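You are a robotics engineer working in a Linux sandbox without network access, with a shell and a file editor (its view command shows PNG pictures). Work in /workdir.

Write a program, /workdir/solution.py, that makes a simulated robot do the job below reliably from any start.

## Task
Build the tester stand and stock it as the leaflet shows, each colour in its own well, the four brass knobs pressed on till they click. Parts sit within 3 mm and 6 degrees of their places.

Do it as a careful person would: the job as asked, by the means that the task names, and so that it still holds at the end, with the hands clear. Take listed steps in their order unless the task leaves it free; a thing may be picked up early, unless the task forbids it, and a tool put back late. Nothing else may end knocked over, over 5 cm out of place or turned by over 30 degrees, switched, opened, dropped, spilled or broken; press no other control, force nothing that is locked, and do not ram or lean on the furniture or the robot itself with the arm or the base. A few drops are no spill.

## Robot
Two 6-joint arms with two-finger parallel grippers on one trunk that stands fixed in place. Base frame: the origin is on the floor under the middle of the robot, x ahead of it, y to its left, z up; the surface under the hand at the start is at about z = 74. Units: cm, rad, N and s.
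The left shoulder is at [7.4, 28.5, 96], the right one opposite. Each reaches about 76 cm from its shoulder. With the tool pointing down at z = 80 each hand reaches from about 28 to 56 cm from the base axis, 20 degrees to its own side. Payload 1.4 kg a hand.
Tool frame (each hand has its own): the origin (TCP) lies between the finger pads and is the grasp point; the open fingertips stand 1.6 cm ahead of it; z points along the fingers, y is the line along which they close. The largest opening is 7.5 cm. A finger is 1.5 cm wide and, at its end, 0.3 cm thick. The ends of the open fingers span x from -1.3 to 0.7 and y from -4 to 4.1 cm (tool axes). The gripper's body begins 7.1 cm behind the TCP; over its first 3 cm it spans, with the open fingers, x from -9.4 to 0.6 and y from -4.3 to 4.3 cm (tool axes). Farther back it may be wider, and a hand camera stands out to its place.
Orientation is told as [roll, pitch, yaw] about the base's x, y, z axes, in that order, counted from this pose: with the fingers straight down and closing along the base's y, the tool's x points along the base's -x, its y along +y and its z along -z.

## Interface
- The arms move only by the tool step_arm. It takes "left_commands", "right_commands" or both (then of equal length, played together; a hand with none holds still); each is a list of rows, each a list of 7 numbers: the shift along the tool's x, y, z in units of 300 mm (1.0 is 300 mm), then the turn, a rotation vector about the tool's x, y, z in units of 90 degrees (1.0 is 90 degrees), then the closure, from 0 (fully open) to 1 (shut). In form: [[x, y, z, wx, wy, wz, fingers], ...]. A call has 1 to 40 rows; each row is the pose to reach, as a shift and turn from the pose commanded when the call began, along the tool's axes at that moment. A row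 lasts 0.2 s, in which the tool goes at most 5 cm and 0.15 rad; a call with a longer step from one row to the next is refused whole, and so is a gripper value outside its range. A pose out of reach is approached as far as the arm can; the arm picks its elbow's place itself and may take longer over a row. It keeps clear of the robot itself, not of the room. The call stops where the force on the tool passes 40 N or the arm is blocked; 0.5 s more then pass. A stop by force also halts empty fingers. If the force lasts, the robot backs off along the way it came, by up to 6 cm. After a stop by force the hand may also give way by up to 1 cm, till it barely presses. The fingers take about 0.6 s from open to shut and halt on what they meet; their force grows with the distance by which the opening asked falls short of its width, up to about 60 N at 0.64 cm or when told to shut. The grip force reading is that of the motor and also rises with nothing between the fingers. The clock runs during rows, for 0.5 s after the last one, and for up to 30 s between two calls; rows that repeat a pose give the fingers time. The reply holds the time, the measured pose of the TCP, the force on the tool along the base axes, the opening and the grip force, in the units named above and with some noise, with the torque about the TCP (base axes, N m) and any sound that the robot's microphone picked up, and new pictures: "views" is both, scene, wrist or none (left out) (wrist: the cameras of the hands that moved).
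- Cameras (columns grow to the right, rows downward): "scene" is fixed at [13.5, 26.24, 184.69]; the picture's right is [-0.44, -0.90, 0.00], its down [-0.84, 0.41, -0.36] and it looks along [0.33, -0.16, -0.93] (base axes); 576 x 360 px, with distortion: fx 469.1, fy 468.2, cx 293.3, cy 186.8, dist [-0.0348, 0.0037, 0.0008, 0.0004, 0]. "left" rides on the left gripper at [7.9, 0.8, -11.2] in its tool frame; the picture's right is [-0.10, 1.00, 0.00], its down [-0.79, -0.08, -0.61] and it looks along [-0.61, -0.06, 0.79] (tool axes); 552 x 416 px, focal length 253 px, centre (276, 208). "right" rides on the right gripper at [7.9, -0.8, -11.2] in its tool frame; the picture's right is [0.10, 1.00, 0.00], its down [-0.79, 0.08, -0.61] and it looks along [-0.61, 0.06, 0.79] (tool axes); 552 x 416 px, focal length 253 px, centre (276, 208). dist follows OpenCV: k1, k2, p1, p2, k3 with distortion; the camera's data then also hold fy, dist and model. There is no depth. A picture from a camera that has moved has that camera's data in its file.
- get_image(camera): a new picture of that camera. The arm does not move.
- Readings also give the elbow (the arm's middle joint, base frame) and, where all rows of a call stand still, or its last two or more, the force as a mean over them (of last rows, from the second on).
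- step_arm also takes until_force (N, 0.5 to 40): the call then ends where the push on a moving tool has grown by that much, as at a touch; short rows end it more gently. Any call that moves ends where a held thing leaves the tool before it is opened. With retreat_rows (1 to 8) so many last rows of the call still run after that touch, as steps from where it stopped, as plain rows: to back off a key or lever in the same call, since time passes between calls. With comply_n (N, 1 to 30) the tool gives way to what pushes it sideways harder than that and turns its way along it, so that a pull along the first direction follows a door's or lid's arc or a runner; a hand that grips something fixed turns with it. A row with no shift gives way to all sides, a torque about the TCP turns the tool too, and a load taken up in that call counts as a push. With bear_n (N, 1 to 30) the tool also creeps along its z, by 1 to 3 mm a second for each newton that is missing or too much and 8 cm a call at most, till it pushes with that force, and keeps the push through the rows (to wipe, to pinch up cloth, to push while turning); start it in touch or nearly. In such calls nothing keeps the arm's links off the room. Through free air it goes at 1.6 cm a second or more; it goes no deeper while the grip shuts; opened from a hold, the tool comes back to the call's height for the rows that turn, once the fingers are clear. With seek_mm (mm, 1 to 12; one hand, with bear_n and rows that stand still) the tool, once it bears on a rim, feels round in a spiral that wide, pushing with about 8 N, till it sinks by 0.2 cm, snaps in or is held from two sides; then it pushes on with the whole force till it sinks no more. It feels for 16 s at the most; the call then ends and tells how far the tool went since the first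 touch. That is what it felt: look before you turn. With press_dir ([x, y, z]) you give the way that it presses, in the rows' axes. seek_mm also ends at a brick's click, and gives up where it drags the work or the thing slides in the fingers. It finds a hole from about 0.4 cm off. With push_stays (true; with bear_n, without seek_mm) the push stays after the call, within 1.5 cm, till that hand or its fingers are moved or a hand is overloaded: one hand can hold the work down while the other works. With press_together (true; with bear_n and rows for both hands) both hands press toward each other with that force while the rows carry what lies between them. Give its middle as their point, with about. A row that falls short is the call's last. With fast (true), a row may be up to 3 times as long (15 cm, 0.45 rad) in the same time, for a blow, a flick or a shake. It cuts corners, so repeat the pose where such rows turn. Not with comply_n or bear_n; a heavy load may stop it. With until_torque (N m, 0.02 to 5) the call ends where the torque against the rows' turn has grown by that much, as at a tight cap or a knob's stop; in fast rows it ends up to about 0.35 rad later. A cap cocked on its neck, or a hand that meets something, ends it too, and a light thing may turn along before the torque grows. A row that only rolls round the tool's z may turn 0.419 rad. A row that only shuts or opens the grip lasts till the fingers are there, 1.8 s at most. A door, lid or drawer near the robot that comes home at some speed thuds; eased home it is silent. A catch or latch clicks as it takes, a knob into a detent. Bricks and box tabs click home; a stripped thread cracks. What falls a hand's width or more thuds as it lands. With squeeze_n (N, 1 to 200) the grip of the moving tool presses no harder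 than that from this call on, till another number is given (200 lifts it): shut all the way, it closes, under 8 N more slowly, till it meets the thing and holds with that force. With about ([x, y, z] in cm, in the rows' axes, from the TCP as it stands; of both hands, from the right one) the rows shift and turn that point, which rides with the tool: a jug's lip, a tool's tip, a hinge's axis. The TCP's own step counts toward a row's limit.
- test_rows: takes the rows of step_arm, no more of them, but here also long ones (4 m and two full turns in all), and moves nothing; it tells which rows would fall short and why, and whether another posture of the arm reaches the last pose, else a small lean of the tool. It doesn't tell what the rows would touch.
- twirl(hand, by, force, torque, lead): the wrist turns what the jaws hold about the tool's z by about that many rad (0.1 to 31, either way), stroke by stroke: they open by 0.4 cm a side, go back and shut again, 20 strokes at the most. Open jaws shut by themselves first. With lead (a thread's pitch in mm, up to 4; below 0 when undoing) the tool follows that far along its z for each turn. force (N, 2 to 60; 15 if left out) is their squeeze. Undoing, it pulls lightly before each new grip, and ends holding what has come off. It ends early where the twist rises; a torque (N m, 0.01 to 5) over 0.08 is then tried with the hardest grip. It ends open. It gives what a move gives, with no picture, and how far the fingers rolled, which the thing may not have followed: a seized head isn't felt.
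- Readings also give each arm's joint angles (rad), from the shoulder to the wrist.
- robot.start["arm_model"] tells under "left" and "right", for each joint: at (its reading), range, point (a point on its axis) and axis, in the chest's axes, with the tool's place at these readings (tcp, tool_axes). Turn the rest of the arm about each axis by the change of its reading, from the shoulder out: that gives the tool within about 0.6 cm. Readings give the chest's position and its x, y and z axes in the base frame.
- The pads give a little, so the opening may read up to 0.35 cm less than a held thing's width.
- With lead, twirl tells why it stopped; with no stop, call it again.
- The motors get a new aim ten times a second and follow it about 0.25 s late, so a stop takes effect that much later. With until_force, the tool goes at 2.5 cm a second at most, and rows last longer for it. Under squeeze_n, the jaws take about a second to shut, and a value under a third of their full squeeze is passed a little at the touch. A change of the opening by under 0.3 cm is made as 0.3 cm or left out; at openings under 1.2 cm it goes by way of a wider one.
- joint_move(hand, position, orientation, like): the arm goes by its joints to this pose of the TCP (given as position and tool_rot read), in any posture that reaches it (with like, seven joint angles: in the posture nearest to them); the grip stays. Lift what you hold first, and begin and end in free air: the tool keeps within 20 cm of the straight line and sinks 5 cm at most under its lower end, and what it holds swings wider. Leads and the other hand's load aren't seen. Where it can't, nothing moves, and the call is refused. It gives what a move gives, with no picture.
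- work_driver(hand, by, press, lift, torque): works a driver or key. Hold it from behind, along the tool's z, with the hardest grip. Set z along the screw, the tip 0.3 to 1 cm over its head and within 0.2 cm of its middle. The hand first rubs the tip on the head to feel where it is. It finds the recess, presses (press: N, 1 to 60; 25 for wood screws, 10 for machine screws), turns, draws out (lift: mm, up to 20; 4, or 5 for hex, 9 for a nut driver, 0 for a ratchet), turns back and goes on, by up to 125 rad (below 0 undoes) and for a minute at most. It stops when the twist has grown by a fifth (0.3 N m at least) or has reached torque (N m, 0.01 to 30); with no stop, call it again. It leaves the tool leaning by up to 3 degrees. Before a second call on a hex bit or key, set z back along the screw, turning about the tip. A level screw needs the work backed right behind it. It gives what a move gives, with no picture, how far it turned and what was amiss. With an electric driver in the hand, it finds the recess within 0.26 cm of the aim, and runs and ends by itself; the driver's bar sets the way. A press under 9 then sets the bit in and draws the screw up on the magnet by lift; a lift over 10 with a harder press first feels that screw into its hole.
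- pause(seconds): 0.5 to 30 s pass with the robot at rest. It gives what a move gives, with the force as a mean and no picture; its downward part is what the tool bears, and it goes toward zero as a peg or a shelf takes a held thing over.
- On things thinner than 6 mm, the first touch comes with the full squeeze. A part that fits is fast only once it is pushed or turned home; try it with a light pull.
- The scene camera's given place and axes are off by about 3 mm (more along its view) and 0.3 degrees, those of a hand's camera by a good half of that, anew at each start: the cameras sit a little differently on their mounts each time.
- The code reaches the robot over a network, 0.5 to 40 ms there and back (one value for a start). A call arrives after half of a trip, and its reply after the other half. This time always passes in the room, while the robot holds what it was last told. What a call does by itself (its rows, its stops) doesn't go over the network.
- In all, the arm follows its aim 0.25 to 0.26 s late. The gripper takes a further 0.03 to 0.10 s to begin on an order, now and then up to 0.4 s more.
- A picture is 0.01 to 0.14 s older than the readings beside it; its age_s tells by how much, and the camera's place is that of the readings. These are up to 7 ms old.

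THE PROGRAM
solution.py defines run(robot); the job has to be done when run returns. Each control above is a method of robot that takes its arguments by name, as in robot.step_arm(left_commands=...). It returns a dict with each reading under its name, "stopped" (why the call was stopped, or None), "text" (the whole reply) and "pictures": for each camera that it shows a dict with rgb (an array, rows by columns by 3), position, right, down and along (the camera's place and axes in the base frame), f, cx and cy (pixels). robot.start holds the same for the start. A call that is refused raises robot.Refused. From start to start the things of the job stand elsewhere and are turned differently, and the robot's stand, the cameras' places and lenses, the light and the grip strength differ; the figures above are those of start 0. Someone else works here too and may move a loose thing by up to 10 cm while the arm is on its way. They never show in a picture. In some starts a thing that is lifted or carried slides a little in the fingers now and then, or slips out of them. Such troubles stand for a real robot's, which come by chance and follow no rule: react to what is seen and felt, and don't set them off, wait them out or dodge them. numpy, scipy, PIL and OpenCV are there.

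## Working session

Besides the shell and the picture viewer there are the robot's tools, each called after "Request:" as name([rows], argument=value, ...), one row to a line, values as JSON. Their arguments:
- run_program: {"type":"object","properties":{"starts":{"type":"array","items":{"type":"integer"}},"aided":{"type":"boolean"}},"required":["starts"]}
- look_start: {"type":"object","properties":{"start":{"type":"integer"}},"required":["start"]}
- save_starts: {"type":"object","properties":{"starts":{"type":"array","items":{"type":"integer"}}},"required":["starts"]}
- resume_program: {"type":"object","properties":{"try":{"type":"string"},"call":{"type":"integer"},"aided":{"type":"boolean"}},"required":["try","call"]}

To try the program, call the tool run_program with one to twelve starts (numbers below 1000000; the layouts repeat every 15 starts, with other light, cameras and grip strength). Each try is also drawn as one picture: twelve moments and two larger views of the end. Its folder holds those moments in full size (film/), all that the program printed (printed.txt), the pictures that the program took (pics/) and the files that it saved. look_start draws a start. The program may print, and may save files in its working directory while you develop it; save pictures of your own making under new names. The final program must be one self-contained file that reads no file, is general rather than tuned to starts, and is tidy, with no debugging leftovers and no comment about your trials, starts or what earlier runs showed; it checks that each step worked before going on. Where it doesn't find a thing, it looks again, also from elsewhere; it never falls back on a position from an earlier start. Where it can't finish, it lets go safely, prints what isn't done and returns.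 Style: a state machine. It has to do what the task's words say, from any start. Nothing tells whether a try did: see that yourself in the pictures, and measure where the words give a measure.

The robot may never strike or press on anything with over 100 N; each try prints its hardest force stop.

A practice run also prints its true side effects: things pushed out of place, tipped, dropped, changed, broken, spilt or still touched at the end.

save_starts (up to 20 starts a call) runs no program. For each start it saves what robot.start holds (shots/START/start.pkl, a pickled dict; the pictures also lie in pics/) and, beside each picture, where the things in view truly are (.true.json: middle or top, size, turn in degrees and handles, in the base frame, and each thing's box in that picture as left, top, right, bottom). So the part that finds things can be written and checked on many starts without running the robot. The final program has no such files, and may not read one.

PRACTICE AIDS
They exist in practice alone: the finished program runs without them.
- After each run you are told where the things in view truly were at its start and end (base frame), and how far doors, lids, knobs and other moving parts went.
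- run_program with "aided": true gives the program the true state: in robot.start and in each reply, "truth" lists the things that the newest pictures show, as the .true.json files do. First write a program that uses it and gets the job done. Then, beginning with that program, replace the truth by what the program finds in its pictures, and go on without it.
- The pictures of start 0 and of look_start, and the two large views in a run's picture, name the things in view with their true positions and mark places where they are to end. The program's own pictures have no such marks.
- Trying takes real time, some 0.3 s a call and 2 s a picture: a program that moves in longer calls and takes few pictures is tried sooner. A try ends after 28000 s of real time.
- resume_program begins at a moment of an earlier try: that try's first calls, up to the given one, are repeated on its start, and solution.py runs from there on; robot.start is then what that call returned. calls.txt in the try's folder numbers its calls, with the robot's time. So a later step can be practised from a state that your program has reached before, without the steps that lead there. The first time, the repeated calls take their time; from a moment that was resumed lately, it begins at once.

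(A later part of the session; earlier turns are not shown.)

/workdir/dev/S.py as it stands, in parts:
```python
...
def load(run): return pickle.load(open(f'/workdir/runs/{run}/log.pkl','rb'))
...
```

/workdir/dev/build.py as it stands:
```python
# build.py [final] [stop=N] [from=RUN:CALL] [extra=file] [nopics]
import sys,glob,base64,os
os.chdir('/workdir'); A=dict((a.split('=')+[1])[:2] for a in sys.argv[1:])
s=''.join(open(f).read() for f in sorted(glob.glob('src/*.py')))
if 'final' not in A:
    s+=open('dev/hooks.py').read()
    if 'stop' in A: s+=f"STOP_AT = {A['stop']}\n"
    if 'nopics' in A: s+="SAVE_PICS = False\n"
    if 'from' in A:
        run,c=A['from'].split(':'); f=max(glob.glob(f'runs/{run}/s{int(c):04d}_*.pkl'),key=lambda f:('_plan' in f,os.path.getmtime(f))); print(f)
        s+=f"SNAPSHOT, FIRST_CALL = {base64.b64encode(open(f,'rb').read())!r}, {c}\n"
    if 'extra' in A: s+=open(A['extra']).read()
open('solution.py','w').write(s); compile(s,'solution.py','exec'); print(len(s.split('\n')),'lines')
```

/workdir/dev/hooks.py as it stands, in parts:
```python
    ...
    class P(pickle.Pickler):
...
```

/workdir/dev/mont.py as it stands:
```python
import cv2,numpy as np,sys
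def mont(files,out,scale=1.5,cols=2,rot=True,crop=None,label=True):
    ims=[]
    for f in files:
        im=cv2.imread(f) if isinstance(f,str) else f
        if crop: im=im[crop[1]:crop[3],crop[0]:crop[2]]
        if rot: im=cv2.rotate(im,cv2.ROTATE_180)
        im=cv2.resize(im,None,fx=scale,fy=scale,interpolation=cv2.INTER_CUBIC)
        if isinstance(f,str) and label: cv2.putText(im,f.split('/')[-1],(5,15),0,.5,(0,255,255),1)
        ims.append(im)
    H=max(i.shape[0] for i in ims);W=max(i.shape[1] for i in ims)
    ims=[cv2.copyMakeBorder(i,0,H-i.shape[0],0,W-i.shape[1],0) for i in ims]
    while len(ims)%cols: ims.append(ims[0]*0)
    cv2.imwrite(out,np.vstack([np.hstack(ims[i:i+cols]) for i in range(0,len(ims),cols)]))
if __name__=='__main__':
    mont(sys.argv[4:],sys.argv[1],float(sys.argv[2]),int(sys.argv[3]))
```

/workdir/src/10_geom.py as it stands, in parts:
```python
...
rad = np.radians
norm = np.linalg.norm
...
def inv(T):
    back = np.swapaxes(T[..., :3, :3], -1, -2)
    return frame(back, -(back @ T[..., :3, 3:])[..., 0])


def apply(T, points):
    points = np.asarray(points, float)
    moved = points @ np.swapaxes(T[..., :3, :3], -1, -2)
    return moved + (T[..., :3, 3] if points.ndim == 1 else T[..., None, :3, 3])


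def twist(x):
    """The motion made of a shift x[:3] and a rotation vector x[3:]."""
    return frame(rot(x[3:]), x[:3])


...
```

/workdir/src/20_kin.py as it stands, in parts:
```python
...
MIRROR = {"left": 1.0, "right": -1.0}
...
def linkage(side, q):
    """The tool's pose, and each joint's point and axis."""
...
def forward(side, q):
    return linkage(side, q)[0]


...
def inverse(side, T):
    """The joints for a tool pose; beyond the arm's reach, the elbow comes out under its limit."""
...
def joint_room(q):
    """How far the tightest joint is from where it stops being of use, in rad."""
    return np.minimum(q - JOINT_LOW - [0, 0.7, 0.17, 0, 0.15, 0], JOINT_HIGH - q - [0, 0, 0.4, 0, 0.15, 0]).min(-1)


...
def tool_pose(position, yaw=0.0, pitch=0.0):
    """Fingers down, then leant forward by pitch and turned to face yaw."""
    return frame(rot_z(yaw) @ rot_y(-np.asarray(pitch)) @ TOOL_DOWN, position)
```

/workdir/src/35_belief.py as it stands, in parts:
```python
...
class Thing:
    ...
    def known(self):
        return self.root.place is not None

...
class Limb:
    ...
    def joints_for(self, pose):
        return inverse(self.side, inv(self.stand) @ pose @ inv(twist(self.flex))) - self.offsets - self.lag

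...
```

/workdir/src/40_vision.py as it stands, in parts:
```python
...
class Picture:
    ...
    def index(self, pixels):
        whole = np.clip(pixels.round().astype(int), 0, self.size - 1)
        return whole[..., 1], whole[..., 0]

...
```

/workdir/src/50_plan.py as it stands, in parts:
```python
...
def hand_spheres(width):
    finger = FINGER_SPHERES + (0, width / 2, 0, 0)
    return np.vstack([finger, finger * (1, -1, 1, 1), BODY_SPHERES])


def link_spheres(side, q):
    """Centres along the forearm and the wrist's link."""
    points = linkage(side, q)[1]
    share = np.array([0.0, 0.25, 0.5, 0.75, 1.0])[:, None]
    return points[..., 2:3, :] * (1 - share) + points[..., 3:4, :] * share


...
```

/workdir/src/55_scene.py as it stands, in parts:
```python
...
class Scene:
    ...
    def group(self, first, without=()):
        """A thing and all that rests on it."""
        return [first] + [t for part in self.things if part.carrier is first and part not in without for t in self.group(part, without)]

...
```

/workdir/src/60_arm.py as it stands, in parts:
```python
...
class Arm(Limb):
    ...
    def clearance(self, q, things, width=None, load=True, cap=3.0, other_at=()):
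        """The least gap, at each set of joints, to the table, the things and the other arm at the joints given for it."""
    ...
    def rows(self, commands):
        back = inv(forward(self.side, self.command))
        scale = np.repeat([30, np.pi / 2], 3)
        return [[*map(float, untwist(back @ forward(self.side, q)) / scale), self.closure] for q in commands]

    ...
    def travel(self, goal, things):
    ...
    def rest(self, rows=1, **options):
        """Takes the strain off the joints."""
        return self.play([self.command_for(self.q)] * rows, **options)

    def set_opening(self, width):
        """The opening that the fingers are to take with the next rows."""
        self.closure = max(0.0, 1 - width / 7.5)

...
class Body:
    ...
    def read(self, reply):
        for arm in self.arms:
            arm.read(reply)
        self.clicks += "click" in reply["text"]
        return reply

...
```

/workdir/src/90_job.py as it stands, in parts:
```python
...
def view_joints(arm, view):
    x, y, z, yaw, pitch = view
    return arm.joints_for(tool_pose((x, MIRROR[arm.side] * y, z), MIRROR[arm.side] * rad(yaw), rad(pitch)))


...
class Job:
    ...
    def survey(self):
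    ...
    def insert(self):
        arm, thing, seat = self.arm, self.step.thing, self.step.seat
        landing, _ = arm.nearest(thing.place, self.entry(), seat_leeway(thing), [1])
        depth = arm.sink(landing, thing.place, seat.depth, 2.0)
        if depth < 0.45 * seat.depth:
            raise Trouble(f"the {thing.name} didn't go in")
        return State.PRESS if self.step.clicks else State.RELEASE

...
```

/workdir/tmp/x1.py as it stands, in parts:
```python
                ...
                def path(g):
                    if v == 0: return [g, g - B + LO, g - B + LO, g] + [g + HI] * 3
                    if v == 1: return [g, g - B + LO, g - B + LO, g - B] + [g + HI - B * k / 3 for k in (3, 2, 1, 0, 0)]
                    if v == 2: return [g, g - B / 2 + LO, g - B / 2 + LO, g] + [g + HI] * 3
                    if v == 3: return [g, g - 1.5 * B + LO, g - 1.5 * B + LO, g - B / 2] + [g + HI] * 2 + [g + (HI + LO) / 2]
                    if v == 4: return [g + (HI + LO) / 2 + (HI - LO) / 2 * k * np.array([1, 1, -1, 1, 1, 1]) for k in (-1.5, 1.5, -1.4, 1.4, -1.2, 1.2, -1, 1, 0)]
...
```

View /workdir/tmp/m.png

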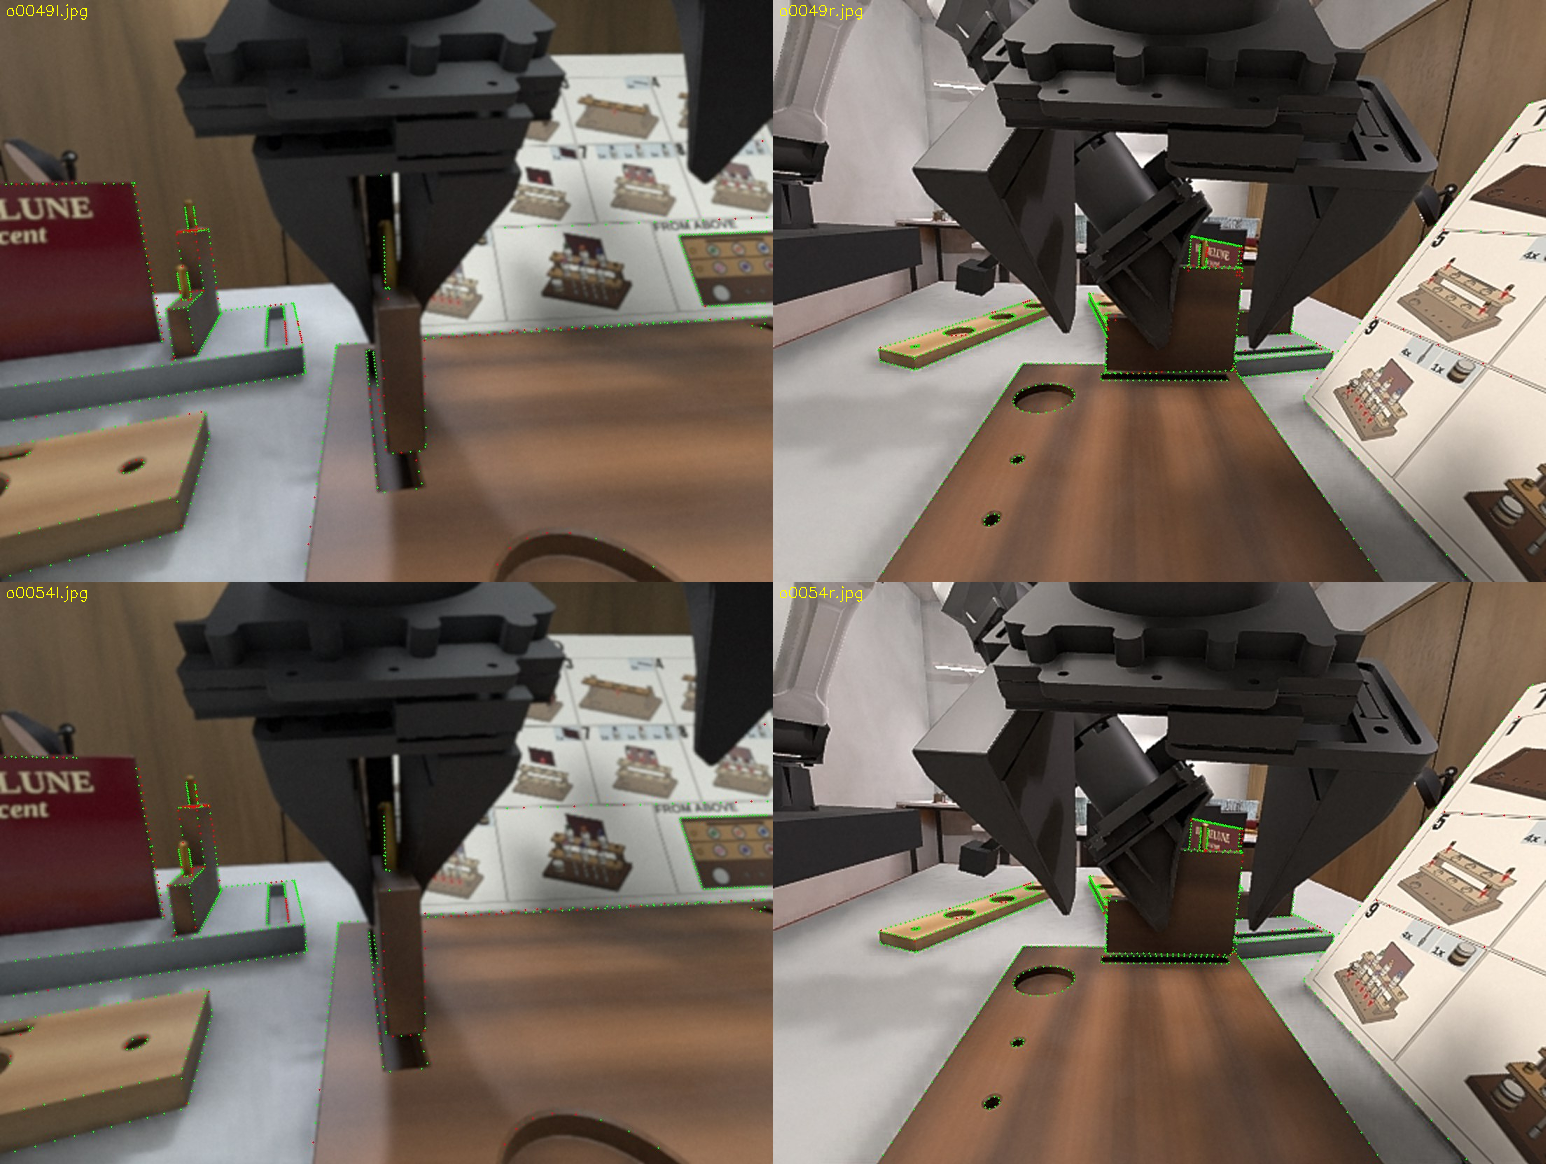

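```bash
cd /workdir && for s in 2 8; do sed -n '/READ_LEAF/,$p' runs/020_start$s/log.txt | grep -v -E " app |let_go|shut" | cut -c1-190 | grep -E "==|miss|sunk|error|reach|!side|!plain|cost"; echo; done; tail -3 runs/020_start8/log.txt; tail -3 runs/020_start6/log.txt
```

```text
== c22 t64 READ_LEAFLET  (99)
== c24 t70 PLAN side panel (20)
     left cost 1.0 pinch [-1.   0.   3.2] pitch 40 cpu 0.1 
== c24 t70 PICK side panel (20)
     miss 0.9 [ 0.3 -0.6 -1.1  0.4  0.1  0.2] h-0.06
== c33 t91 CARRY side panel (20)
== c36 t100 ALIGN side panel (20)
     miss 0.9 [-0.4  0.1  0.   0.4  0.2  0.2] h1.06
== c44 t115 INSERT side panel (20)
     sunk 1.65 of 1.5
== c49 t121 RELEASE side panel (20)
     error side panel [ 0.4 -0.5 -1.4 -0.1 -0.2 -0.4] [0.15 0.46]
== c53 t126 PLAN side panel (19)
     left cost 0.9 pinch [3.4 0.  7.6] pitch 35 cpu 0.0 
== c53 t126 PICK side panel (19)
     miss 1.6 [-1.2  1.6  1.2  0.2 -0.2 -0.1] h0.03
== c63 t148 CARRY side panel (19)
== c66 t155 ALIGN side panel (19)
     miss 1.6 [-0.9  0.5  0.  -0.3 -0.2 -0.3] h0.78
     miss 0.5 [ 0.3 -0.  -0.  -0.2 -0.4  0.1] h0.73
== c82 t185 INSERT side panel (19)
     sunk 1.47 of 1.5
== c86 t189 RELEASE side panel (19)
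     error side panel [-0.3 -0.4 -0.3 -0.2  0.   0. ] [0.06 0.17]
== c90 t194 PLAN plain shelf (18)
     left cost 0.4 pinch [0.  0.  1.3] pitch 5 cpu 0.8 shove plain shelf [  6.9 -13.3   0.   -0.   -0.    0. ]
== c90 t194 SHOVE plain shelf (18)
     miss 0.9 [-0.5 -1.1 -0.1  0.   0.3 -0.3] h-0.01
== c104 t216 PLAN plain shelf (18)
     left cost 0.4 pinch [0.  0.  1.3] pitch 5 cpu 0.8 shove plain shelf [  7.  -13.3   0.   -0.    0.   -0. ]
== c104 t216 SHOVE plain shelf (18)
     miss 1.4 [-0.2 -1.6  0.9 -0.   0.1  0.3] h0.09
== c118 t236 PLAN plain shelf (18)
     right cost 2.0 pinch [0.  0.  1.3] pitch 40 cpu 0.0 
== c118 t236 PICK plain shelf (18)
== c119 t241 RECOVER plain shelf (18) TROUBLE no clear way for the right arm
== end c119 t241

== c22 t62 READ_LEAFLET  (99)
== c24 t68 PLAN side panel (20)
== c24 t68 PLAN side panel (21)
     left cost 0.8 pinch [1.2 0.  7.6] pitch 45 cpu 0.1 
== c24 t68 PICK side panel (21)
     miss 2.0 [-1.7 -0.5 -2.8  0.5  0.4  0.2] h-0.32
     miss 0.8 [ 0.1 -0.9  0.1  0.5  0.2  0.1] h0.02
== c39 t102 CARRY side panel (21)
== c42 t109 ALIGN side panel (21)
     miss 0.7 [-0.3  0.3  0.  -0.2 -0.1  0.1] h1.06
== c47 t118 INSERT side panel (21)
     sunk 1.64 of 1.5
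== c52 t123 RELEASE side panel (21)
     error side panel [ 0.5 -0.1 -1.   0.2 -0.1  0. ] [0.11 0.23]
== c56 t127 PLAN side panel (20)
     right cost 0.2 pinch [1.2 0.  6.5] pitch 25 cpu 0.1 
== c56 t127 PICK side panel (20)
     miss 0.5 [-0.1 -0.5 -0.1 -0.1  0.6  0. ] h-0.01
== c69 t159 CARRY side panel (20)
== c72 t167 ALIGN side panel (20)
     miss 0.6 [-0.3 -0.3  0.   0.1 -0.  -0.1] h1.02
== c77 t175 INSERT side panel (20)
     sunk 1.64 of 1.5
== c82 t180 RELEASE side panel (20)
     error side panel [-0.4  0.1 -1.1  0.   0.4  0.1] [0.12 0.45]
== c86 t185 PLAN side panel (19)
     left cost 2.3 pinch [-2.5  0.   3.2] pitch 50 cpu 0.0 
== c86 t185 PICK side panel (19)
     miss 1.1 [-0.7  1.4  0.4 -0.  -0.5 -0.1] h-0.03
== c95 t207 CARRY side panel (19)
== c98 t214 ALIGN side panel (19)
     miss 0.6 [-0.   0.1  0.  -0.3 -0.6  0.2] h1.01
== c101 t219 INSERT side panel (19)
     sunk 1.68 of 1.5
== c106 t224 RELEASE side panel (19)
     error side panel [-0.1 -0.1 -0.9  0.1  0.3 -0.1] [0.09 0.37]
== c110 t229 PLAN plain shelf (18)
     right cost 0.8 pinch [0.  0.  1.3] pitch 40 cpu 0.1 
== c110 t229 PICK plain shelf (18)
     miss 1.5 [-2.3  0.9 -1.1 -0.1 -0.3  0. ] h-0.23
== c121 t256 CARRY plain shelf (18)
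  c122 257.8 r travel.follow n29 dq[ -2 -25  -6  25   0   1] p[34.93 25.55 78.15] w4.93 F[-0.4, 0.3, -4.0]  right hand out of reach, approached as far as the arm can: row 2 (row 2: the arm w
== c122 t258 RECOVER plain shelf (18) TROUBLE the right arm fell short
== end c122 t258

  c122 257.8 r travel.follow n29 dq[ -2 -25  -6  25   0   1] p[34.93 25.55 78.15] w4.93 F[-0.4, 0.3, -4.0]  right hand out of reach, approached as far as the arm can: row 2 (row 2: the arm would meet the other arm; short by 0.6 cm and 0.0 rad)
== c122 t258 RECOVER plain shelf (18) TROUBLE the right arm fell short
== end c122 t258
  c55 128.7 r travel.follow n28 dq[  42 -218  -84  260  162  362] p[ 41.77 -30.38  96.08] w7.5 F[6.2, -2.4, 0.8]  right hand out of reach, approached as far as the arm can: row 11 (row 11: the arm would meet the other arm; short by 1.5 cm and 0.105 rad)
== c55 t129 RECOVER side panel (19) TROUBLE the right arm fell short
== end c55 t129
```

```bash
cd /workdir && cat > tmp/aa1.py <<'EOF'
exec(open('/workdir/dev/S.py').read())
def sph(side,q,w):
    own=hand_spheres(w); P=linkage(side,q)[1]
    up=np.linspace(P[1],P[2],5)
    return np.vstack([apply(forward(side,q),own[:,:3]),link_spheres(side,q),up]),np.r_[own[:,3],[4.2]*10],own
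for run,c in (('019_start1',39),('019_start1',49),('020_start6',55),('020_start8',122)):
    r=[r for r in pickle.load(open(f'runs/{run}/rec.pkl','rb')) if r['n']==c][0]
    A,ra,oa=sph('left',r['q']['left'],r['r']['left_width']); B,rb,ob=sph('right',r['q']['right'],r['r']['right_width'])
    d=norm(A[:,None]-B,axis=2)-ra[:,None]-rb; print(run,c,[l for l in r['r']['text'].split('\n') if 'reach' in l][0][-90:])
    nm=lambda i,o: o[i] if i<len(o) else f'link{i-len(o)}'
    for k in np.argsort(d.ravel())[:3]:
        i,j=np.unravel_index(k,d.shape); print('   ',round(d[i,j],1),nm(i,oa),nm(j,ob))
    print('  ',r['q']['left'],r['q']['right'])
EOF
python3 tmp/aa1.py; python3 - <<'EOF'
import sys; sys.path.insert(0,'/workdir/dev')
from mont import mont
import glob
print(sorted(glob.glob('/workdir/runs/020_start8/film/*')))
EOF
```

```text
019_start1 39 he arm can: row 36 (row 36: the arm would meet the other arm; short by 1.1 cm and 0.0 rad)
    5.9 [ -4.4   0.  -16.6   4.2] link1
    7.0 link4 link1
    7.0 [ -4.4   0.  -16.6   4.2] link2
   [-1.03  1.01  0.66  1.17 -0.2  -0.42] [0.09 0.87 1.12 1.12 0.62 1.49]
019_start1 49  arm can: row 22 (row 22: the arm would meet the other arm; short by 1.0 cm and 0.122 rad)
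    7.6 [-1.22 -3.94  0.6   0.18] [ 0.25  5.76 -6.2   0.4 ]
    7.7 [-1.52 -3.95  0.2   0.19] [ 0.25  5.76 -6.2   0.4 ]
    7.7 [-0.93 -3.92  1.    0.16] [ 0.25  5.76 -6.2   0.4 ]
   [-0.28  0.17  2.37  0.06  0.48  0.5 ] [0.96 0.63 1.81 0.67 0.85 1.52]
020_start6 55  arm can: row 11 (row 11: the arm would meet the other arm; short by 1.5 cm and 0.105 rad)
    5.2 [-0.3 -3.5 -8.1  1. ] [-0.67  3.9   1.35  0.15]
    5.3 [-0.3 -3.5 -8.1  1. ] [-0.93  3.91  1.    0.16]
    5.3 [ -4.4   0.  -12.    4.4] [-7.43  4.12 -5.4   0.37]
   [-1.02  1.05  0.78  0.64 -0.65 -0.81] [-0.15  0.34  1.52  1.26 -0.54 -1.26]
020_start8 122  the arm can: row 2 (row 2: the arm would meet the other arm; short by 0.6 cm and 0.0 rad)
    5.1 [-0.67 -3.9   1.35  0.15] [ -4.4   0.  -16.6   4.2]
    5.3 [-0.93 -3.91  1.    0.16] [ -4.4   0.  -16.6   4.2]
    5.3 [-0.08 -3.83  1.35  0.15] [ -4.4   0.  -16.6   4.2]
   [-0.   -0.19  1.86  1.25 -0.   -0.  ] [ 1.07  1.16  0.89  0.39 -0.22 -0.24]
['/workdir/runs/020_start8/film/00_0s.png', '/workdir/runs/020_start8/film/01_28s.png', '/workdir/runs/020_start8/film/02_47s.png', '/workdir/runs/020_start8/film/03_58s.png', '/workdir/runs/020_start8/film/04_79s.png', '/workdir/runs/020_start8/film/05_96s.png', '/workdir/runs/020_start8/film/06_115s.png', '/workdir/runs/020_start8/film/07_140s.png', '/workdir/runs/020_start8/film/08_167s.png', '/workdir/runs/020_start8/film/09_192s.png', '/workdir/runs/020_start8/film/10_226s.png', '/workdir/runs/020_start8/film/11_258s.png']
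```

View /workdir/runs/020_start8/film.png

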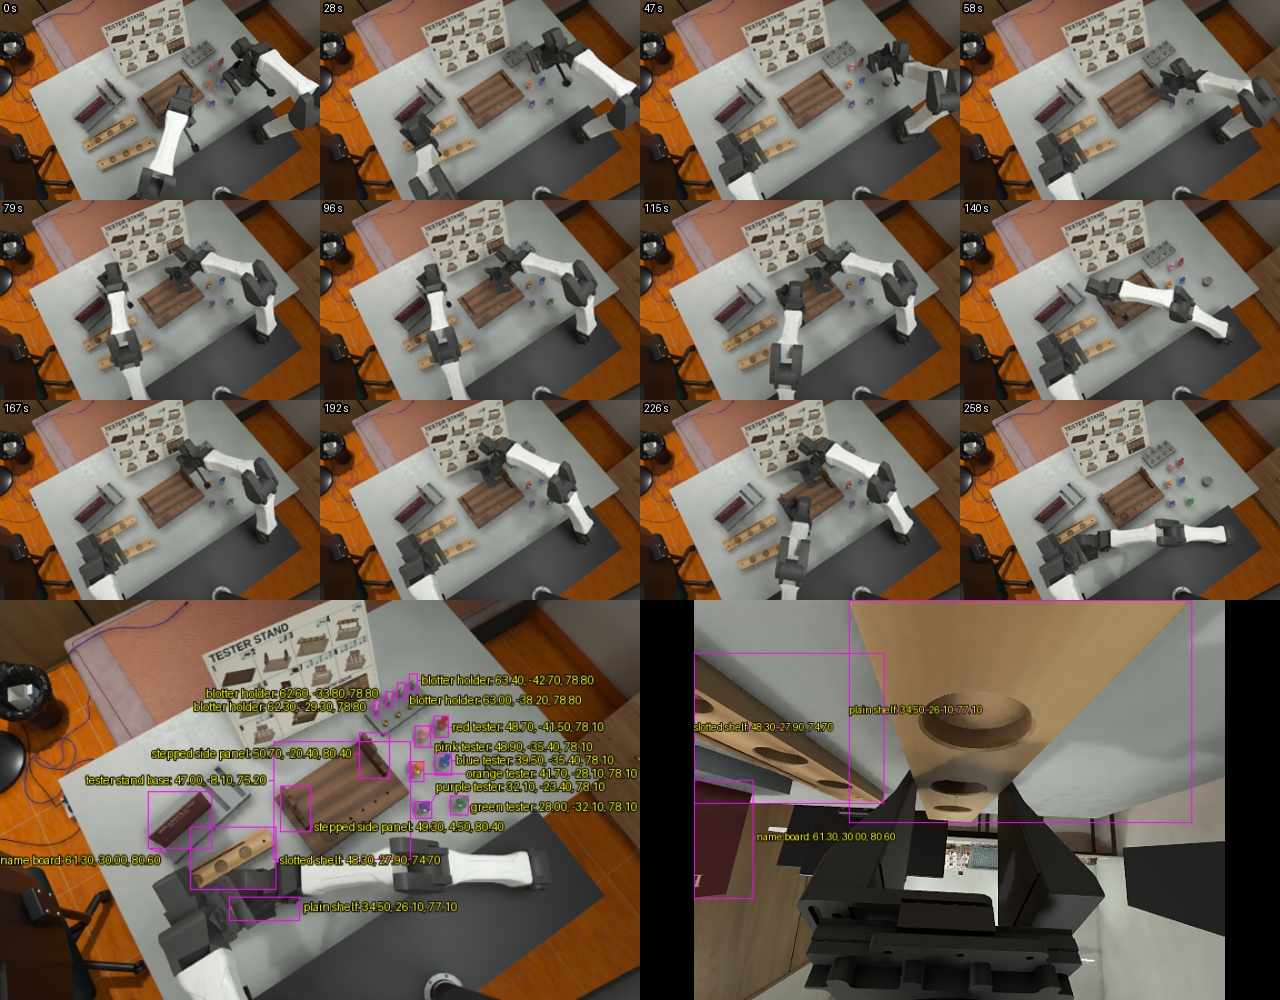

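```bash
cd /workdir && cat > tmp/x5.py <<'EOF'
def PREPARE(job):
    job.survey(); sc = job.scene; rng = np.random.default_rng(int(job.body.robot.start['left_position'][0] * 100)); R = job.body.robot; out = []
    for k in range(8):
        a = job.arms[k % 2]; b = a.other
        job.travel(b, view_joints(b, (30, 42, 100, 25, 25)))
        for _ in range(50):
            g = a.joints_for(tool_pose((rng.uniform(38, 50), MIRROR[a.side] * rng.uniform(-5, 12), rng.uniform(92, 98)), MIRROR[a.side] * rad(rng.uniform(-90, 30)), rad(rng.uniform(10, 55))))
            if joint_room(g) > .1 and a.clearance(g[None], sc.known())[0] > 2.9: break
        a.set_opening(7.5 if k % 4 < 2 else 1.5); b.set_opening(7.5); b.rest(3)
        job.travel(a, g)
        n = 0
        while n < 30:
            p = apply(a.pose, (0, 0, -8)) + rng.normal(0, 7, 3)
            g = b.joints_for(tool_pose(p, MIRROR[b.side] * rad(rng.uniform(-100, 20)), rad(rng.uniform(0, 60))))
            if joint_room(g) < .1 or p[2] < 80: continue
            n += 1
            path = np.linspace(b.command, g, 41)[1:]
            r = R.test_rows(**{b.side + '_commands': b.rows(path)})
            out.append(dict(fixed=a.side, q=a.q, cmd=a.command, w=a.width, path=path, text=r['text']))
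        job.travel(a, view_joints(a, (30, 42, 100, 25, 25)))
        pickle.dump(out, open('probe.pkl', 'wb'))
    raise Stop
EOF
python3 dev/build.py extra=tmp/x5.py nopics
```

```text
1944 lines
```

Request:
run_program(starts=[1], aided=true)

```text
start 1: the program ran to its end; ended at 148 s after 283 calls; force stops 0; side effects: none; picture: runs/021_start1/film.png
truly, at the start (base frame, cm): tester stand base middle [49.9, -9.6, 75.2], turned -90.0 degrees; stepped side panel middle [62.5, 21.3, 80.2], turned -102.0 degrees; stepped side panel middle [61.4, 15.9, 80.2], turned -102.0 degrees; plain shelf middle [33.6, 26.1, 74.7], turned -63.0 degrees; slotted shelf middle [49.3, 24.5, 74.7], turned -86.0 degrees; name board middle [63.1, 31.6, 80.6], turned -102.0 degrees; pink tester middle [47.2, -36.9, 78.1], turned 98.0 degrees; purple tester middle [36.3, -21.9, 78.1], turned -87.0 degrees; red tester middle [49.5, -45.6, 78.1], turned 176.0 degrees; green tester middle [32.5, -34.5, 78.1], turned 31.0 degrees; orange tester middle [34.0, -28.7, 78.1], turned 46.0 degrees; blue tester middle [27.1, -23.9, 78.1], turned -60.0 degrees; blotter holder middle [61.9, -33.2, 78.8], turned -100.0 degrees; blotter holder middle [61.2, -37.6, 78.8], turned -100.0 degrees; blotter holder middle [60.4, -42.0, 78.8], turned -100.0 degrees; blotter holder middle [59.6, -46.5, 78.8], turned -100.0 degrees
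truly, at the end (base frame, cm): tester stand base middle [49.9, -9.6, 75.2], turned -90.0 degrees; stepped side panel middle [62.5, 21.3, 80.2], turned -102.0 degrees; stepped side panel middle [61.4, 15.9, 80.2], turned -102.0 degrees; plain shelf middle [33.6, 26.1, 74.7], turned -63.0 degrees; slotted shelf middle [49.3, 24.5, 74.7], turned -86.0 degrees; name board middle [63.1, 31.6, 80.6], turned -102.0 degrees; pink tester middle [47.2, -36.9, 78.1], turned 98.0 degrees; purple tester middle [36.3, -21.9, 78.1], turned -87.0 degrees; red tester middle [49.5, -45.6, 78.1], turned 176.0 degrees; green tester middle [32.5, -34.5, 78.1], turned 31.0 degrees; orange tester middle [34.0, -28.7, 78.1], turned 46.0 degrees; blue tester middle [27.1, -23.9, 78.1], turned -60.0 degrees; blotter holder middle [61.9, -33.2, 78.8], turned -100.0 degrees; blotter holder middle [61.2, -37.6, 78.8], turned -100.0 degrees; blotter holder middle [60.4, -42.0, 78.8], turned -100.0 degrees; blotter holder middle [59.6, -46.5, 78.8], turned -100.0 degrees
stopped for development
```

```bash
cd /workdir && cat > tmp/aa2.py <<'EOF'
exec(open('/workdir/dev/S.py').read())
import re
O=pickle.load(open('runs/021_start1/probe.pkl','rb'))
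for o in O[:4]: print(o['text'][:400]); print()
print(len(O), sum('other arm' in o['text'] for o in O))
EOF
python3 tmp/aa2.py
```

```text
right hand would fall short: row 37, 38, 39, 40 (row 37: the arm would meet the other arm; short by 1.2 cm and 0.017 rad; no clear posture reaches the last pose from here)

right hand would fall short: row 39, 40 (row 39: the arm would meet the other arm; short by 0.3 cm and 0.0 rad; no clear posture reaches the last pose from here; it does with the tool turned by [0.227, 0.07, 0.105] rad about the base axes)

right hand would fall short: row 33, 34, 35, 36, 37, 38, 39, 40 (row 33: the arm would meet the other arm; short by 1.4 cm and 0.0 rad; no clear posture reaches the last pose from here; it does with the tool turned by [-0.157, -0.489, 0.0] rad about the base axes)

every row is in reach

240 175
```

```bash
cd /workdir && cat >> tmp/aa2.py <<'EOF'
from scipy.optimize import minimize
good=[];bad=[]
for o in O:
    m=re.search(r'\(row (\d+): the arm would meet the other arm',o['text']); fx=o['fixed']; mv='left' if fx=='right' else 'right'
    if m:
        k=int(m.group(1))-1
        bad.append((fx,o['q'],o['w'],mv,o['path'][k]))
        if k: good.append((fx,o['q'],o['w'],mv,o['path'][k-1]))
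    elif 'every' in o['text']: good.append((fx,o['q'],o['w'],mv,o['path'][-1]))
def prep(S):
    return [ (np.array([linkage(s[i],s[k])[0] for s in S]),np.array([linkage(s[i],s[k])[1] for s in S])) for i,k in ((0,1),(3,4))]+[np.array([s[2] for s in S])]
G,Bd=prep(good),prep(bad)
def pts(T,P,x,w):
    t=np.linspace(0,1,7)[:,None]
    fore=P[:,2,None]*(1-t)+P[:,3,None]*t; t4=np.linspace(0,1,3)[:,None]; link=P[:,3,None]*(1-t4)+P[:,4,None]*t4
    hand=apply(T,np.linspace((x[3],0,x[4]),(x[5],0,x[6]),7)); cam=apply(T,np.array([(x[8],0,x[9])]))
    return np.concatenate([fore,link,hand,cam],1),np.r_[[x[0]]*7,[x[1]]*3,np.linspace(x[2],x[7],7),x[10]]
def gap(D,x):
    A,ra=pts(*D[0],x,D[2]); B,rb=pts(*D[1],x,7.5)
    return (norm(A[:,:,None]-B[:,None],axis=-1)-ra[:,None]-rb).min((1,2))
def cost(x): return np.logaddexp(0,-gap(G,x)*2).sum()+np.logaddexp(0,gap(Bd,x)*2).sum()
best=None
for seed in range(4):
    x0=np.array([6,6,7,-4.4,-16.6,-2,-3,7,8,-12,4.])+np.random.default_rng(seed).normal(0,.7,11)
    r=minimize(cost,x0,method='Powell',options=dict(maxiter=12)); print(r.fun,r.x)
    if best is None or r.fun<best.fun: best=r
x=best.x; print(np.percentile(gap(G,x),[0,2,10,25,50]),np.percentile(gap(Bd,x),[50,75,90,98,100]))
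for w in (True,False): print(np.percentile(gap(Bd,x)[(Bd[2]>4)==w],[10,50,90,100]))
EOF
python3 tmp/aa2.py | tail -8
```

```text
240 175
428.80314150321533 [  7.14   7.14 -22.16  -4.33 -16.97  -0.57  -9.06   6.28   2.99 -19.86  -3.5 ]
428.9937983246605 [  7.14   7.14 -11.68  -5.31 -15.97  -0.66  -9.29   6.34  25.3  -11.2    1.72]
414.80548901791735 [  7.1    7.1   -4.71  -6.09 -15.34   6.11  -3.58   5.08  -1.34 -10.     6.26]
431.7622770140614 [  7.15   7.15  -4.84  -5.23 -16.56   0.46  -8.51   6.47  14.84 -15.22   4.78]
[-2.39 -2.06 -1.28 -0.2   1.07] [-0.49  0.84  2.47  3.91  4.32]
[-2.58 -0.61  2.45  3.53]
[-2.64 -0.33  2.46  4.32]
```

```bash
cd /workdir && cat > tmp/aa3.py <<'EOF'
exec(open('/workdir/tmp/aa2.py').read().split('def prep')[0].replace('for o in O[:4]','for o in O[:0]'))
def sph(side,q,w):
    own=hand_spheres(w); P=linkage(side,q)[1]
    return np.vstack([apply(forward(side,q),own[:,:3]),link_spheres(side,q)]),np.r_[own[:,3],[4.2]*5],own
def nm(i,o):
    if i>=len(o): return f'link{i-len(o)}'
    if i<78: return 'tip' if o[i,2]>-1 else 'fing'
    if i<94: return 'plate'
    return ['body','wrist','cam','cam1','cam2'][i-94]
from collections import defaultdict
R=defaultdict(list)
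for fx,q,w,mv,p in bad:
    A,ra,oa=sph(fx,q,w); B,rb,ob=sph(mv,p,7.5); d=norm(A[:,None]-B,axis=2)-ra[:,None]-rb; i,j=np.unravel_index(d.argmin(),d.shape)
    R[tuple(sorted((nm(i,oa),nm(j,ob))))].append(round(float(d.min()),1))
for k,v in R.items(): print(k,sorted(v))
EOF
python3 tmp/aa3.py
```

```text
240 175
('body', 'tip') [-3.5, -3.5, -3.1, -2.8, -0.9, -0.3, 1.5]
('body', 'fing') [-3.6, -3.6, -2.7, -2.6, -2.4, -2.4, -2.4, -2.4, -2.3, -2.3, -2.3, -2.2, -2.0, -1.7, -1.7, -1.6, -1.5, -1.3, -1.0, -0.8, -0.8, -0.6, -0.2, 0.1, 1.8, 2.1, 2.4, 3.9]
('fing', 'wrist') [-0.3, -0.2, -0.1, -0.0, 0.3, 0.7, 0.9, 1.4, 1.4, 1.4, 2.2, 4.0, 4.5]
('fing', 'plate') [-1.0, -0.9, -0.8, -0.8, -0.8, -0.8, -0.8, -0.7, -0.7, -0.6, -0.6, -0.6, -0.6, -0.6, -0.6, -0.5, -0.5, -0.5, -0.5, -0.4, -0.3, -0.3, -0.2, -0.1, 0.2, 0.3, 0.3, 0.5, 0.6, 0.6, 0.7, 0.8, 0.9, 0.9, 1.2, 1.2, 1.3, 1.5, 1.6, 1.6, 1.7, 2.1, 2.5, 2.7, 3.0]
('body', 'plate') [-4.1, -3.9, -3.0, -2.8, -2.4, -2.1, -2.1, -2.1, -1.9, -1.7, -1.6, -1.4, -1.3, -1.2, -1.2, -1.1, -0.9, -0.5, 3.2]
('plate', 'plate') [-1.6, -1.5, -1.3, -1.2, -1.2, -0.8, -0.8, -0.8, -0.6, -0.3, -0.3, -0.3, -0.0, 0.9, 1.6]
('link3', 'plate') [0.8, 1.7]
('plate', 'tip') [-0.8, -0.7, -0.7, -0.7, -0.3, -0.2, 0.0, -0.0, 0.7, 1.0, 1.3, 1.3, 1.3, 1.4, 1.8, 2.6, 2.7, 2.9, 3.7, 3.9, 3.9]
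('fing', 'tip') [-0.4, 0.9, 1.1]
('plate', 'wrist') [-1.5, 1.0, 2.6]
('cam2', 'plate') [-0.4]
('fing', 'fing') [-0.2, -0.1, 0.2, 0.3, 0.9, 2.8, 2.9, 4.0]
('fing', 'link4') [2.3, 2.4, 2.9]
('cam', 'tip') [0.4]
('cam', 'plate') [1.6]
('link4', 'plate') [1.0]
('cam1', 'fing') [-1.0]
('tip', 'wrist') [-0.5, -0.1, 4.1]
```

```bash
cd /workdir && cat > tmp/aa4.py <<'EOF'
exec(open('/workdir/tmp/aa3.py').read().split('from collections')[0])
for run,c in (('019_start1',39),('019_start1',49),('020_start6',55),('020_start8',122)):
    r=[r for r in pickle.load(open(f'runs/{run}/rec.pkl','rb')) if r['n']==c][0]
    mv='left' if 'left_commands' in r['kw'] else 'right'; fx='left' if mv=='right' else 'right'
    k=int(re.search(r'\(row (\d+)',r['r']['text']).group(1))-1
    T=forward(mv,r['cmd'][mv]); path=[inverse(mv,T@twist(np.array(w[:6])*np.repeat([30,np.pi/2],3))) for w in r['kw'][mv+'_commands']]
    print(run,c,k,'ended near row',np.argmin(norm(np.array(path)-r['q'][mv],axis=1)))
    for kk in range(max(k-2,0),min(k+4,len(path))):
        A,ra,oa=sph(fx,r['q'][fx],r['r'][fx+'_width']); B,rb,ob=sph(mv,path[kk],r['r'][mv+'_width']); d=norm(A[:,None]-B,axis=2)-ra[:,None]-rb; i,j=np.unravel_index(d.argmin(),d.shape)
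        print('  ',kk,round(d.min(),1),nm(i,oa),nm(j,ob),apply(inv(forward(mv,path[kk])),A[i]),apply(inv(forward(fx,r['q'][fx])),B[j]))
EOF
python3 tmp/aa4.py; grep -n "left_elbow\|elbow" -r start0/*.txt 2>/dev/null | head -3; ls runs/020_start6/pics | tail -3
```

```text
240 175
019_start1 39 35 ended near row 34
   33 5.7 wrist link1 [  4.08 -18.91 -28.53] [-14.52  -9.51 -19.03]
   34 5.8 wrist link1 [  3.89 -18.85 -29.58] [-14.56  -9.69 -18.54]
   35 5.5 wrist link1 [  2.9  -18.82 -30.72] [-14.4   -9.52 -17.96]
   36 5.4 wrist link1 [  2.46 -18.81 -31.32] [-14.35  -9.49 -17.65]
   37 5.4 wrist link1 [  2.46 -18.81 -31.32] [-14.35  -9.49 -17.65]
   38 5.4 wrist link1 [  2.46 -18.81 -31.32] [-14.35  -9.49 -17.65]
019_start1 49 21 ended near row 19
   19 7.7 fing tip [-7.17 -8.12  4.66] [ 4.16 12.13 -9.85]
   20 7.4 fing tip [-7.13 -7.66  4.6 ] [ 4.04 11.98 -9.6 ]
   21 7.0 fing tip [-7.01 -7.    4.48] [ 3.85 11.76 -9.19]
   22 6.7 wrist fing [-13.5  -14.05  -3.55] [ -3.91  11.12 -14.87]
   23 6.4 wrist fing [-14.03 -13.4   -3.39] [ -3.77  10.84 -14.93]
   24 6.2 wrist fing [-14.44 -12.84  -3.26] [ -3.64  10.61 -14.99]
020_start6 55 10 ended near row 9
   8 5.3 plate tip [-5.45  6.28  4.92] [-0.13 -9.87 -7.25]
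   9 5.1 body fing [-10.93   8.23   2.83] [ -7.    -9.44 -12.4 ]
   10 4.8 body fing [-10.59   7.96   2.81] [ -6.99  -9.04 -13.41]
   11 4.7 body fing [-10.49   7.85   2.8 ] [ -6.96  -8.85 -13.94]
   12 4.6 body fing [-10.45   7.79   2.79] [ -6.9   -8.68 -14.45]
   13 4.5 wrist fing [-9.31 11.19 -0.07] [ -8.32  -8.02 -15.13]
020_start8 122 1 ended near row 0
   0 3.6 tip body [-11.07   4.17 -13.98] [-2.89 -7.86  8.07]
   1 2.5 tip body [-10.07   4.17 -12.86] [-3.18 -7.95  6.6 ]
   2 2.1 tip body [ -9.59   4.16 -12.28] [-3.32 -8.01  5.86]
   3 3.3 tip body [-10.54   4.89 -12.13] [-3.8  -9.01  6.42]
   4 3.5 tip plate [-10.86   5.8  -11.37] [-2.14 -3.77  5.75]
073_left.png
073_right.json
073_right.png
```

```bash
cd /workdir && python3 - <<'EOF'
import cv2,glob,numpy as np
a=cv2.imread(sorted(glob.glob('runs/020_start6/film/*'))[-1]); b=cv2.imread(sorted(glob.glob('runs/020_start8/film/*'))[-1]); print(a.shape)
cv2.imwrite('tmp/m.png',np.hstack([cv2.resize(x,None,fx=1.4,fy=1.4,interpolation=cv2.INTER_CUBIC) for x in (a,b)]))
EOF
```

```text
(400, 640, 3)
```

View /workdir/tmp/m.png

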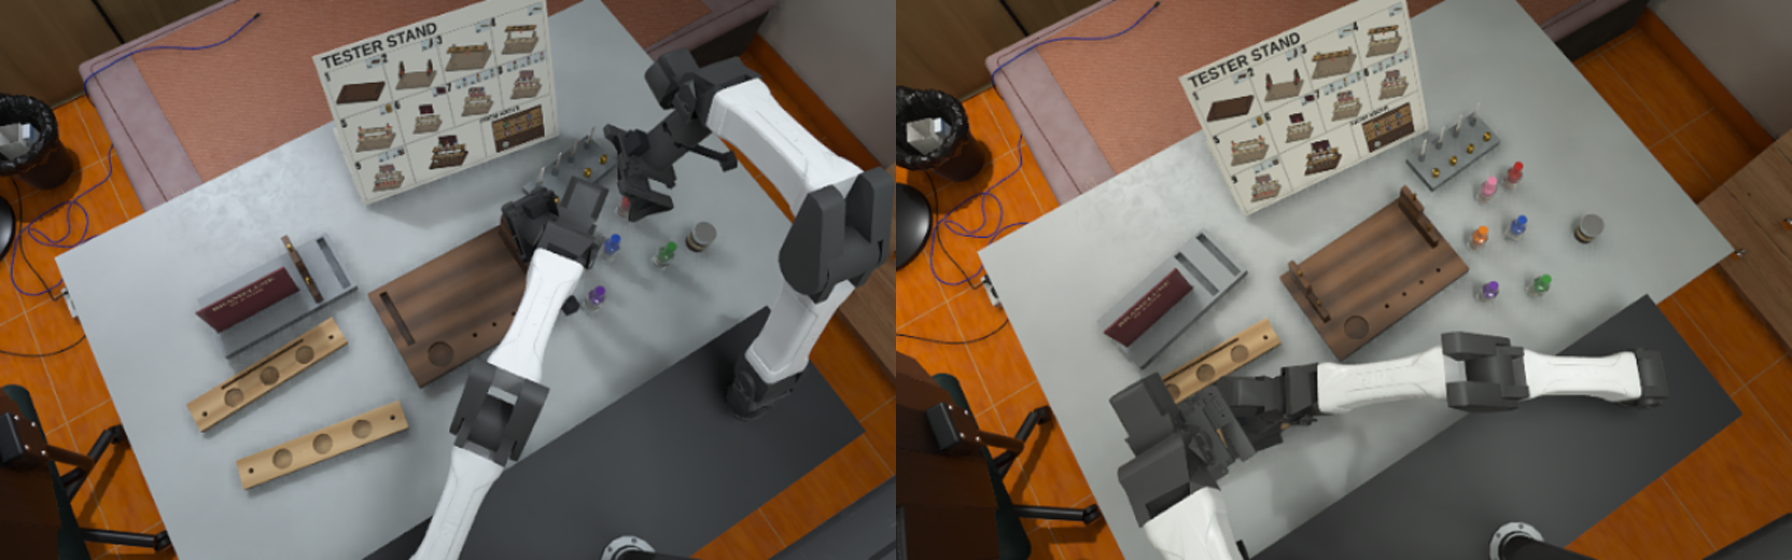

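```bash
cd /workdir && cat > tmp/aa5.py <<'EOF'
exec(open('/workdir/tmp/aa3.py').read().split('from collections')[0])
n=0
for k,o in enumerate(O):
    m=re.search(r'\(row (\d+): the arm would meet the other arm',o['text']); fx=o['fixed']; mv='left' if fx=='right' else 'right'
    if not m or k%9: continue
    A,ra,oa=sph(fx,o['q'],o['w']); G=[]
    for p in o['path']:
        B,rb,ob=sph(mv,p,7.5); G.append((norm(A[:,None]-B,axis=2)-ra[:,None]-rb).min())
    r=int(m.group(1))-1; print(k,fx,o['w'],r,np.round(G[max(r-6,0):r+2],1),o['text'][o['text'].index('short by'):][:34], norm(forward(fx,o['q'])[:3,3]-forward(fx,o['cmd'])[:3,3]).round(1))
EOF
python3 tmp/aa5.py
```

```text
240 175
0 left 7.52 36 [ 3.6  2.1  0.6 -0.5 -0.4 -1.9 -3.1 -3. ] short by 1.2 cm and 0.017 rad; no  0.7
9 left 7.52 36 [ 1.4  0.2 -0.2 -0.4 -0.4 -0.3 -1.  -1.7] short by 0.5 cm and 0.0 rad; no cl 0.7
27 left 7.52 36 [7.5 6.6 5.8 5.2 4.8 4.9 4.  3.1] short by 1.0 cm and 0.017 rad; no  0.7
45 right 7.52 35 [ 5.4  4.1  2.9  2.   1.3 -0.1 -1.3 -2.5] short by 0.4 cm and 0.017 rad; no  0.8
63 left 1.52 34 [7.2 6.1 5.  4.1 3.3 2.3 1.5 1. ] short by 1.2 cm and 0.017 rad; no  0.4
81 left 1.52 36 [ 6.4  5.2  4.   2.9  1.9  1.3  0.  -0.5] short by 0.9 cm and 0.017 rad; no  0.4
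90 right 1.52 33 [ 7.5  5.9  4.4  2.8  1.3 -0.1 -0.8 -0.7] short by 1.4 cm and 0.017 rad; no  0.8
99 right 1.52 35 [ 6.6  5.3  4.   2.9  2.   1.3  0.3 -0.6] short by 0.8 cm and 0.017 rad; no  0.8
108 right 1.52 38 [2.9 2.6 2.5 1.7 1.2 0.7 0.3 0.6] short by 1.7 cm and 0.035 rad; no  0.8
117 right 1.52 34 [ 7.2  5.8  4.5  3.2  2.2  0.9 -0.3 -0.7] short by 1.1 cm and 0.017 rad; no  0.8
126 left 7.52 36 [5.8 4.6 3.6 2.9 2.6 1.9 1.  0. ] short by 0.7 cm and 0.017 rad; no  0.7
135 left 7.52 30 [11.3  9.7  8.   6.5  5.   3.3  1.6  0.2] short by 2.1 cm and 0.035 rad; no  0.7
144 left 7.52 34 [5.9 4.9 4.  3.1 2.5 1.8 1.  0.2] short by 1.0 cm and 0.035 rad; no  0.7
153 right 7.48 32 [6.9 5.9 4.8 3.9 3.  2.  1.  0.3] short by 1.6 cm and 0.035 rad; no  0.8
162 right 7.48 28 [ 4.9  3.6  2.2  1.  -0.4 -1.7 -1.3 -2.5] short by 0.6 cm and 0.017 rad; no  0.8
180 left 1.52 36 [ 4.5  3.5  2.5  1.6  0.7  0.1 -0.3 -0.4] short by 1.0 cm and 0.017 rad; no  0.7
189 left 1.52 30 [6.7 5.7 4.6 3.6 2.7 2.1 1.7 1.1] short by 0.3 cm and 0.0 rad; anoth 0.7
207 left 1.52 30 [8.1 7.  5.9 4.7 3.6 2.4 1.2 0.1] short by 1.1 cm and 0.017 rad; no  0.7
216 right 1.44 29 [ 6.4  5.   3.6  2.2  0.9 -0.  -0.8 -0.9] short by 1.1 cm and 0.017 rad; no  0.8
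225 right 1.44 33 [ 4.4  3.1  1.9  0.9  0.1 -0.8 -1.2 -1.4] short by 1.6 cm and 0.017 rad; no  0.8
```

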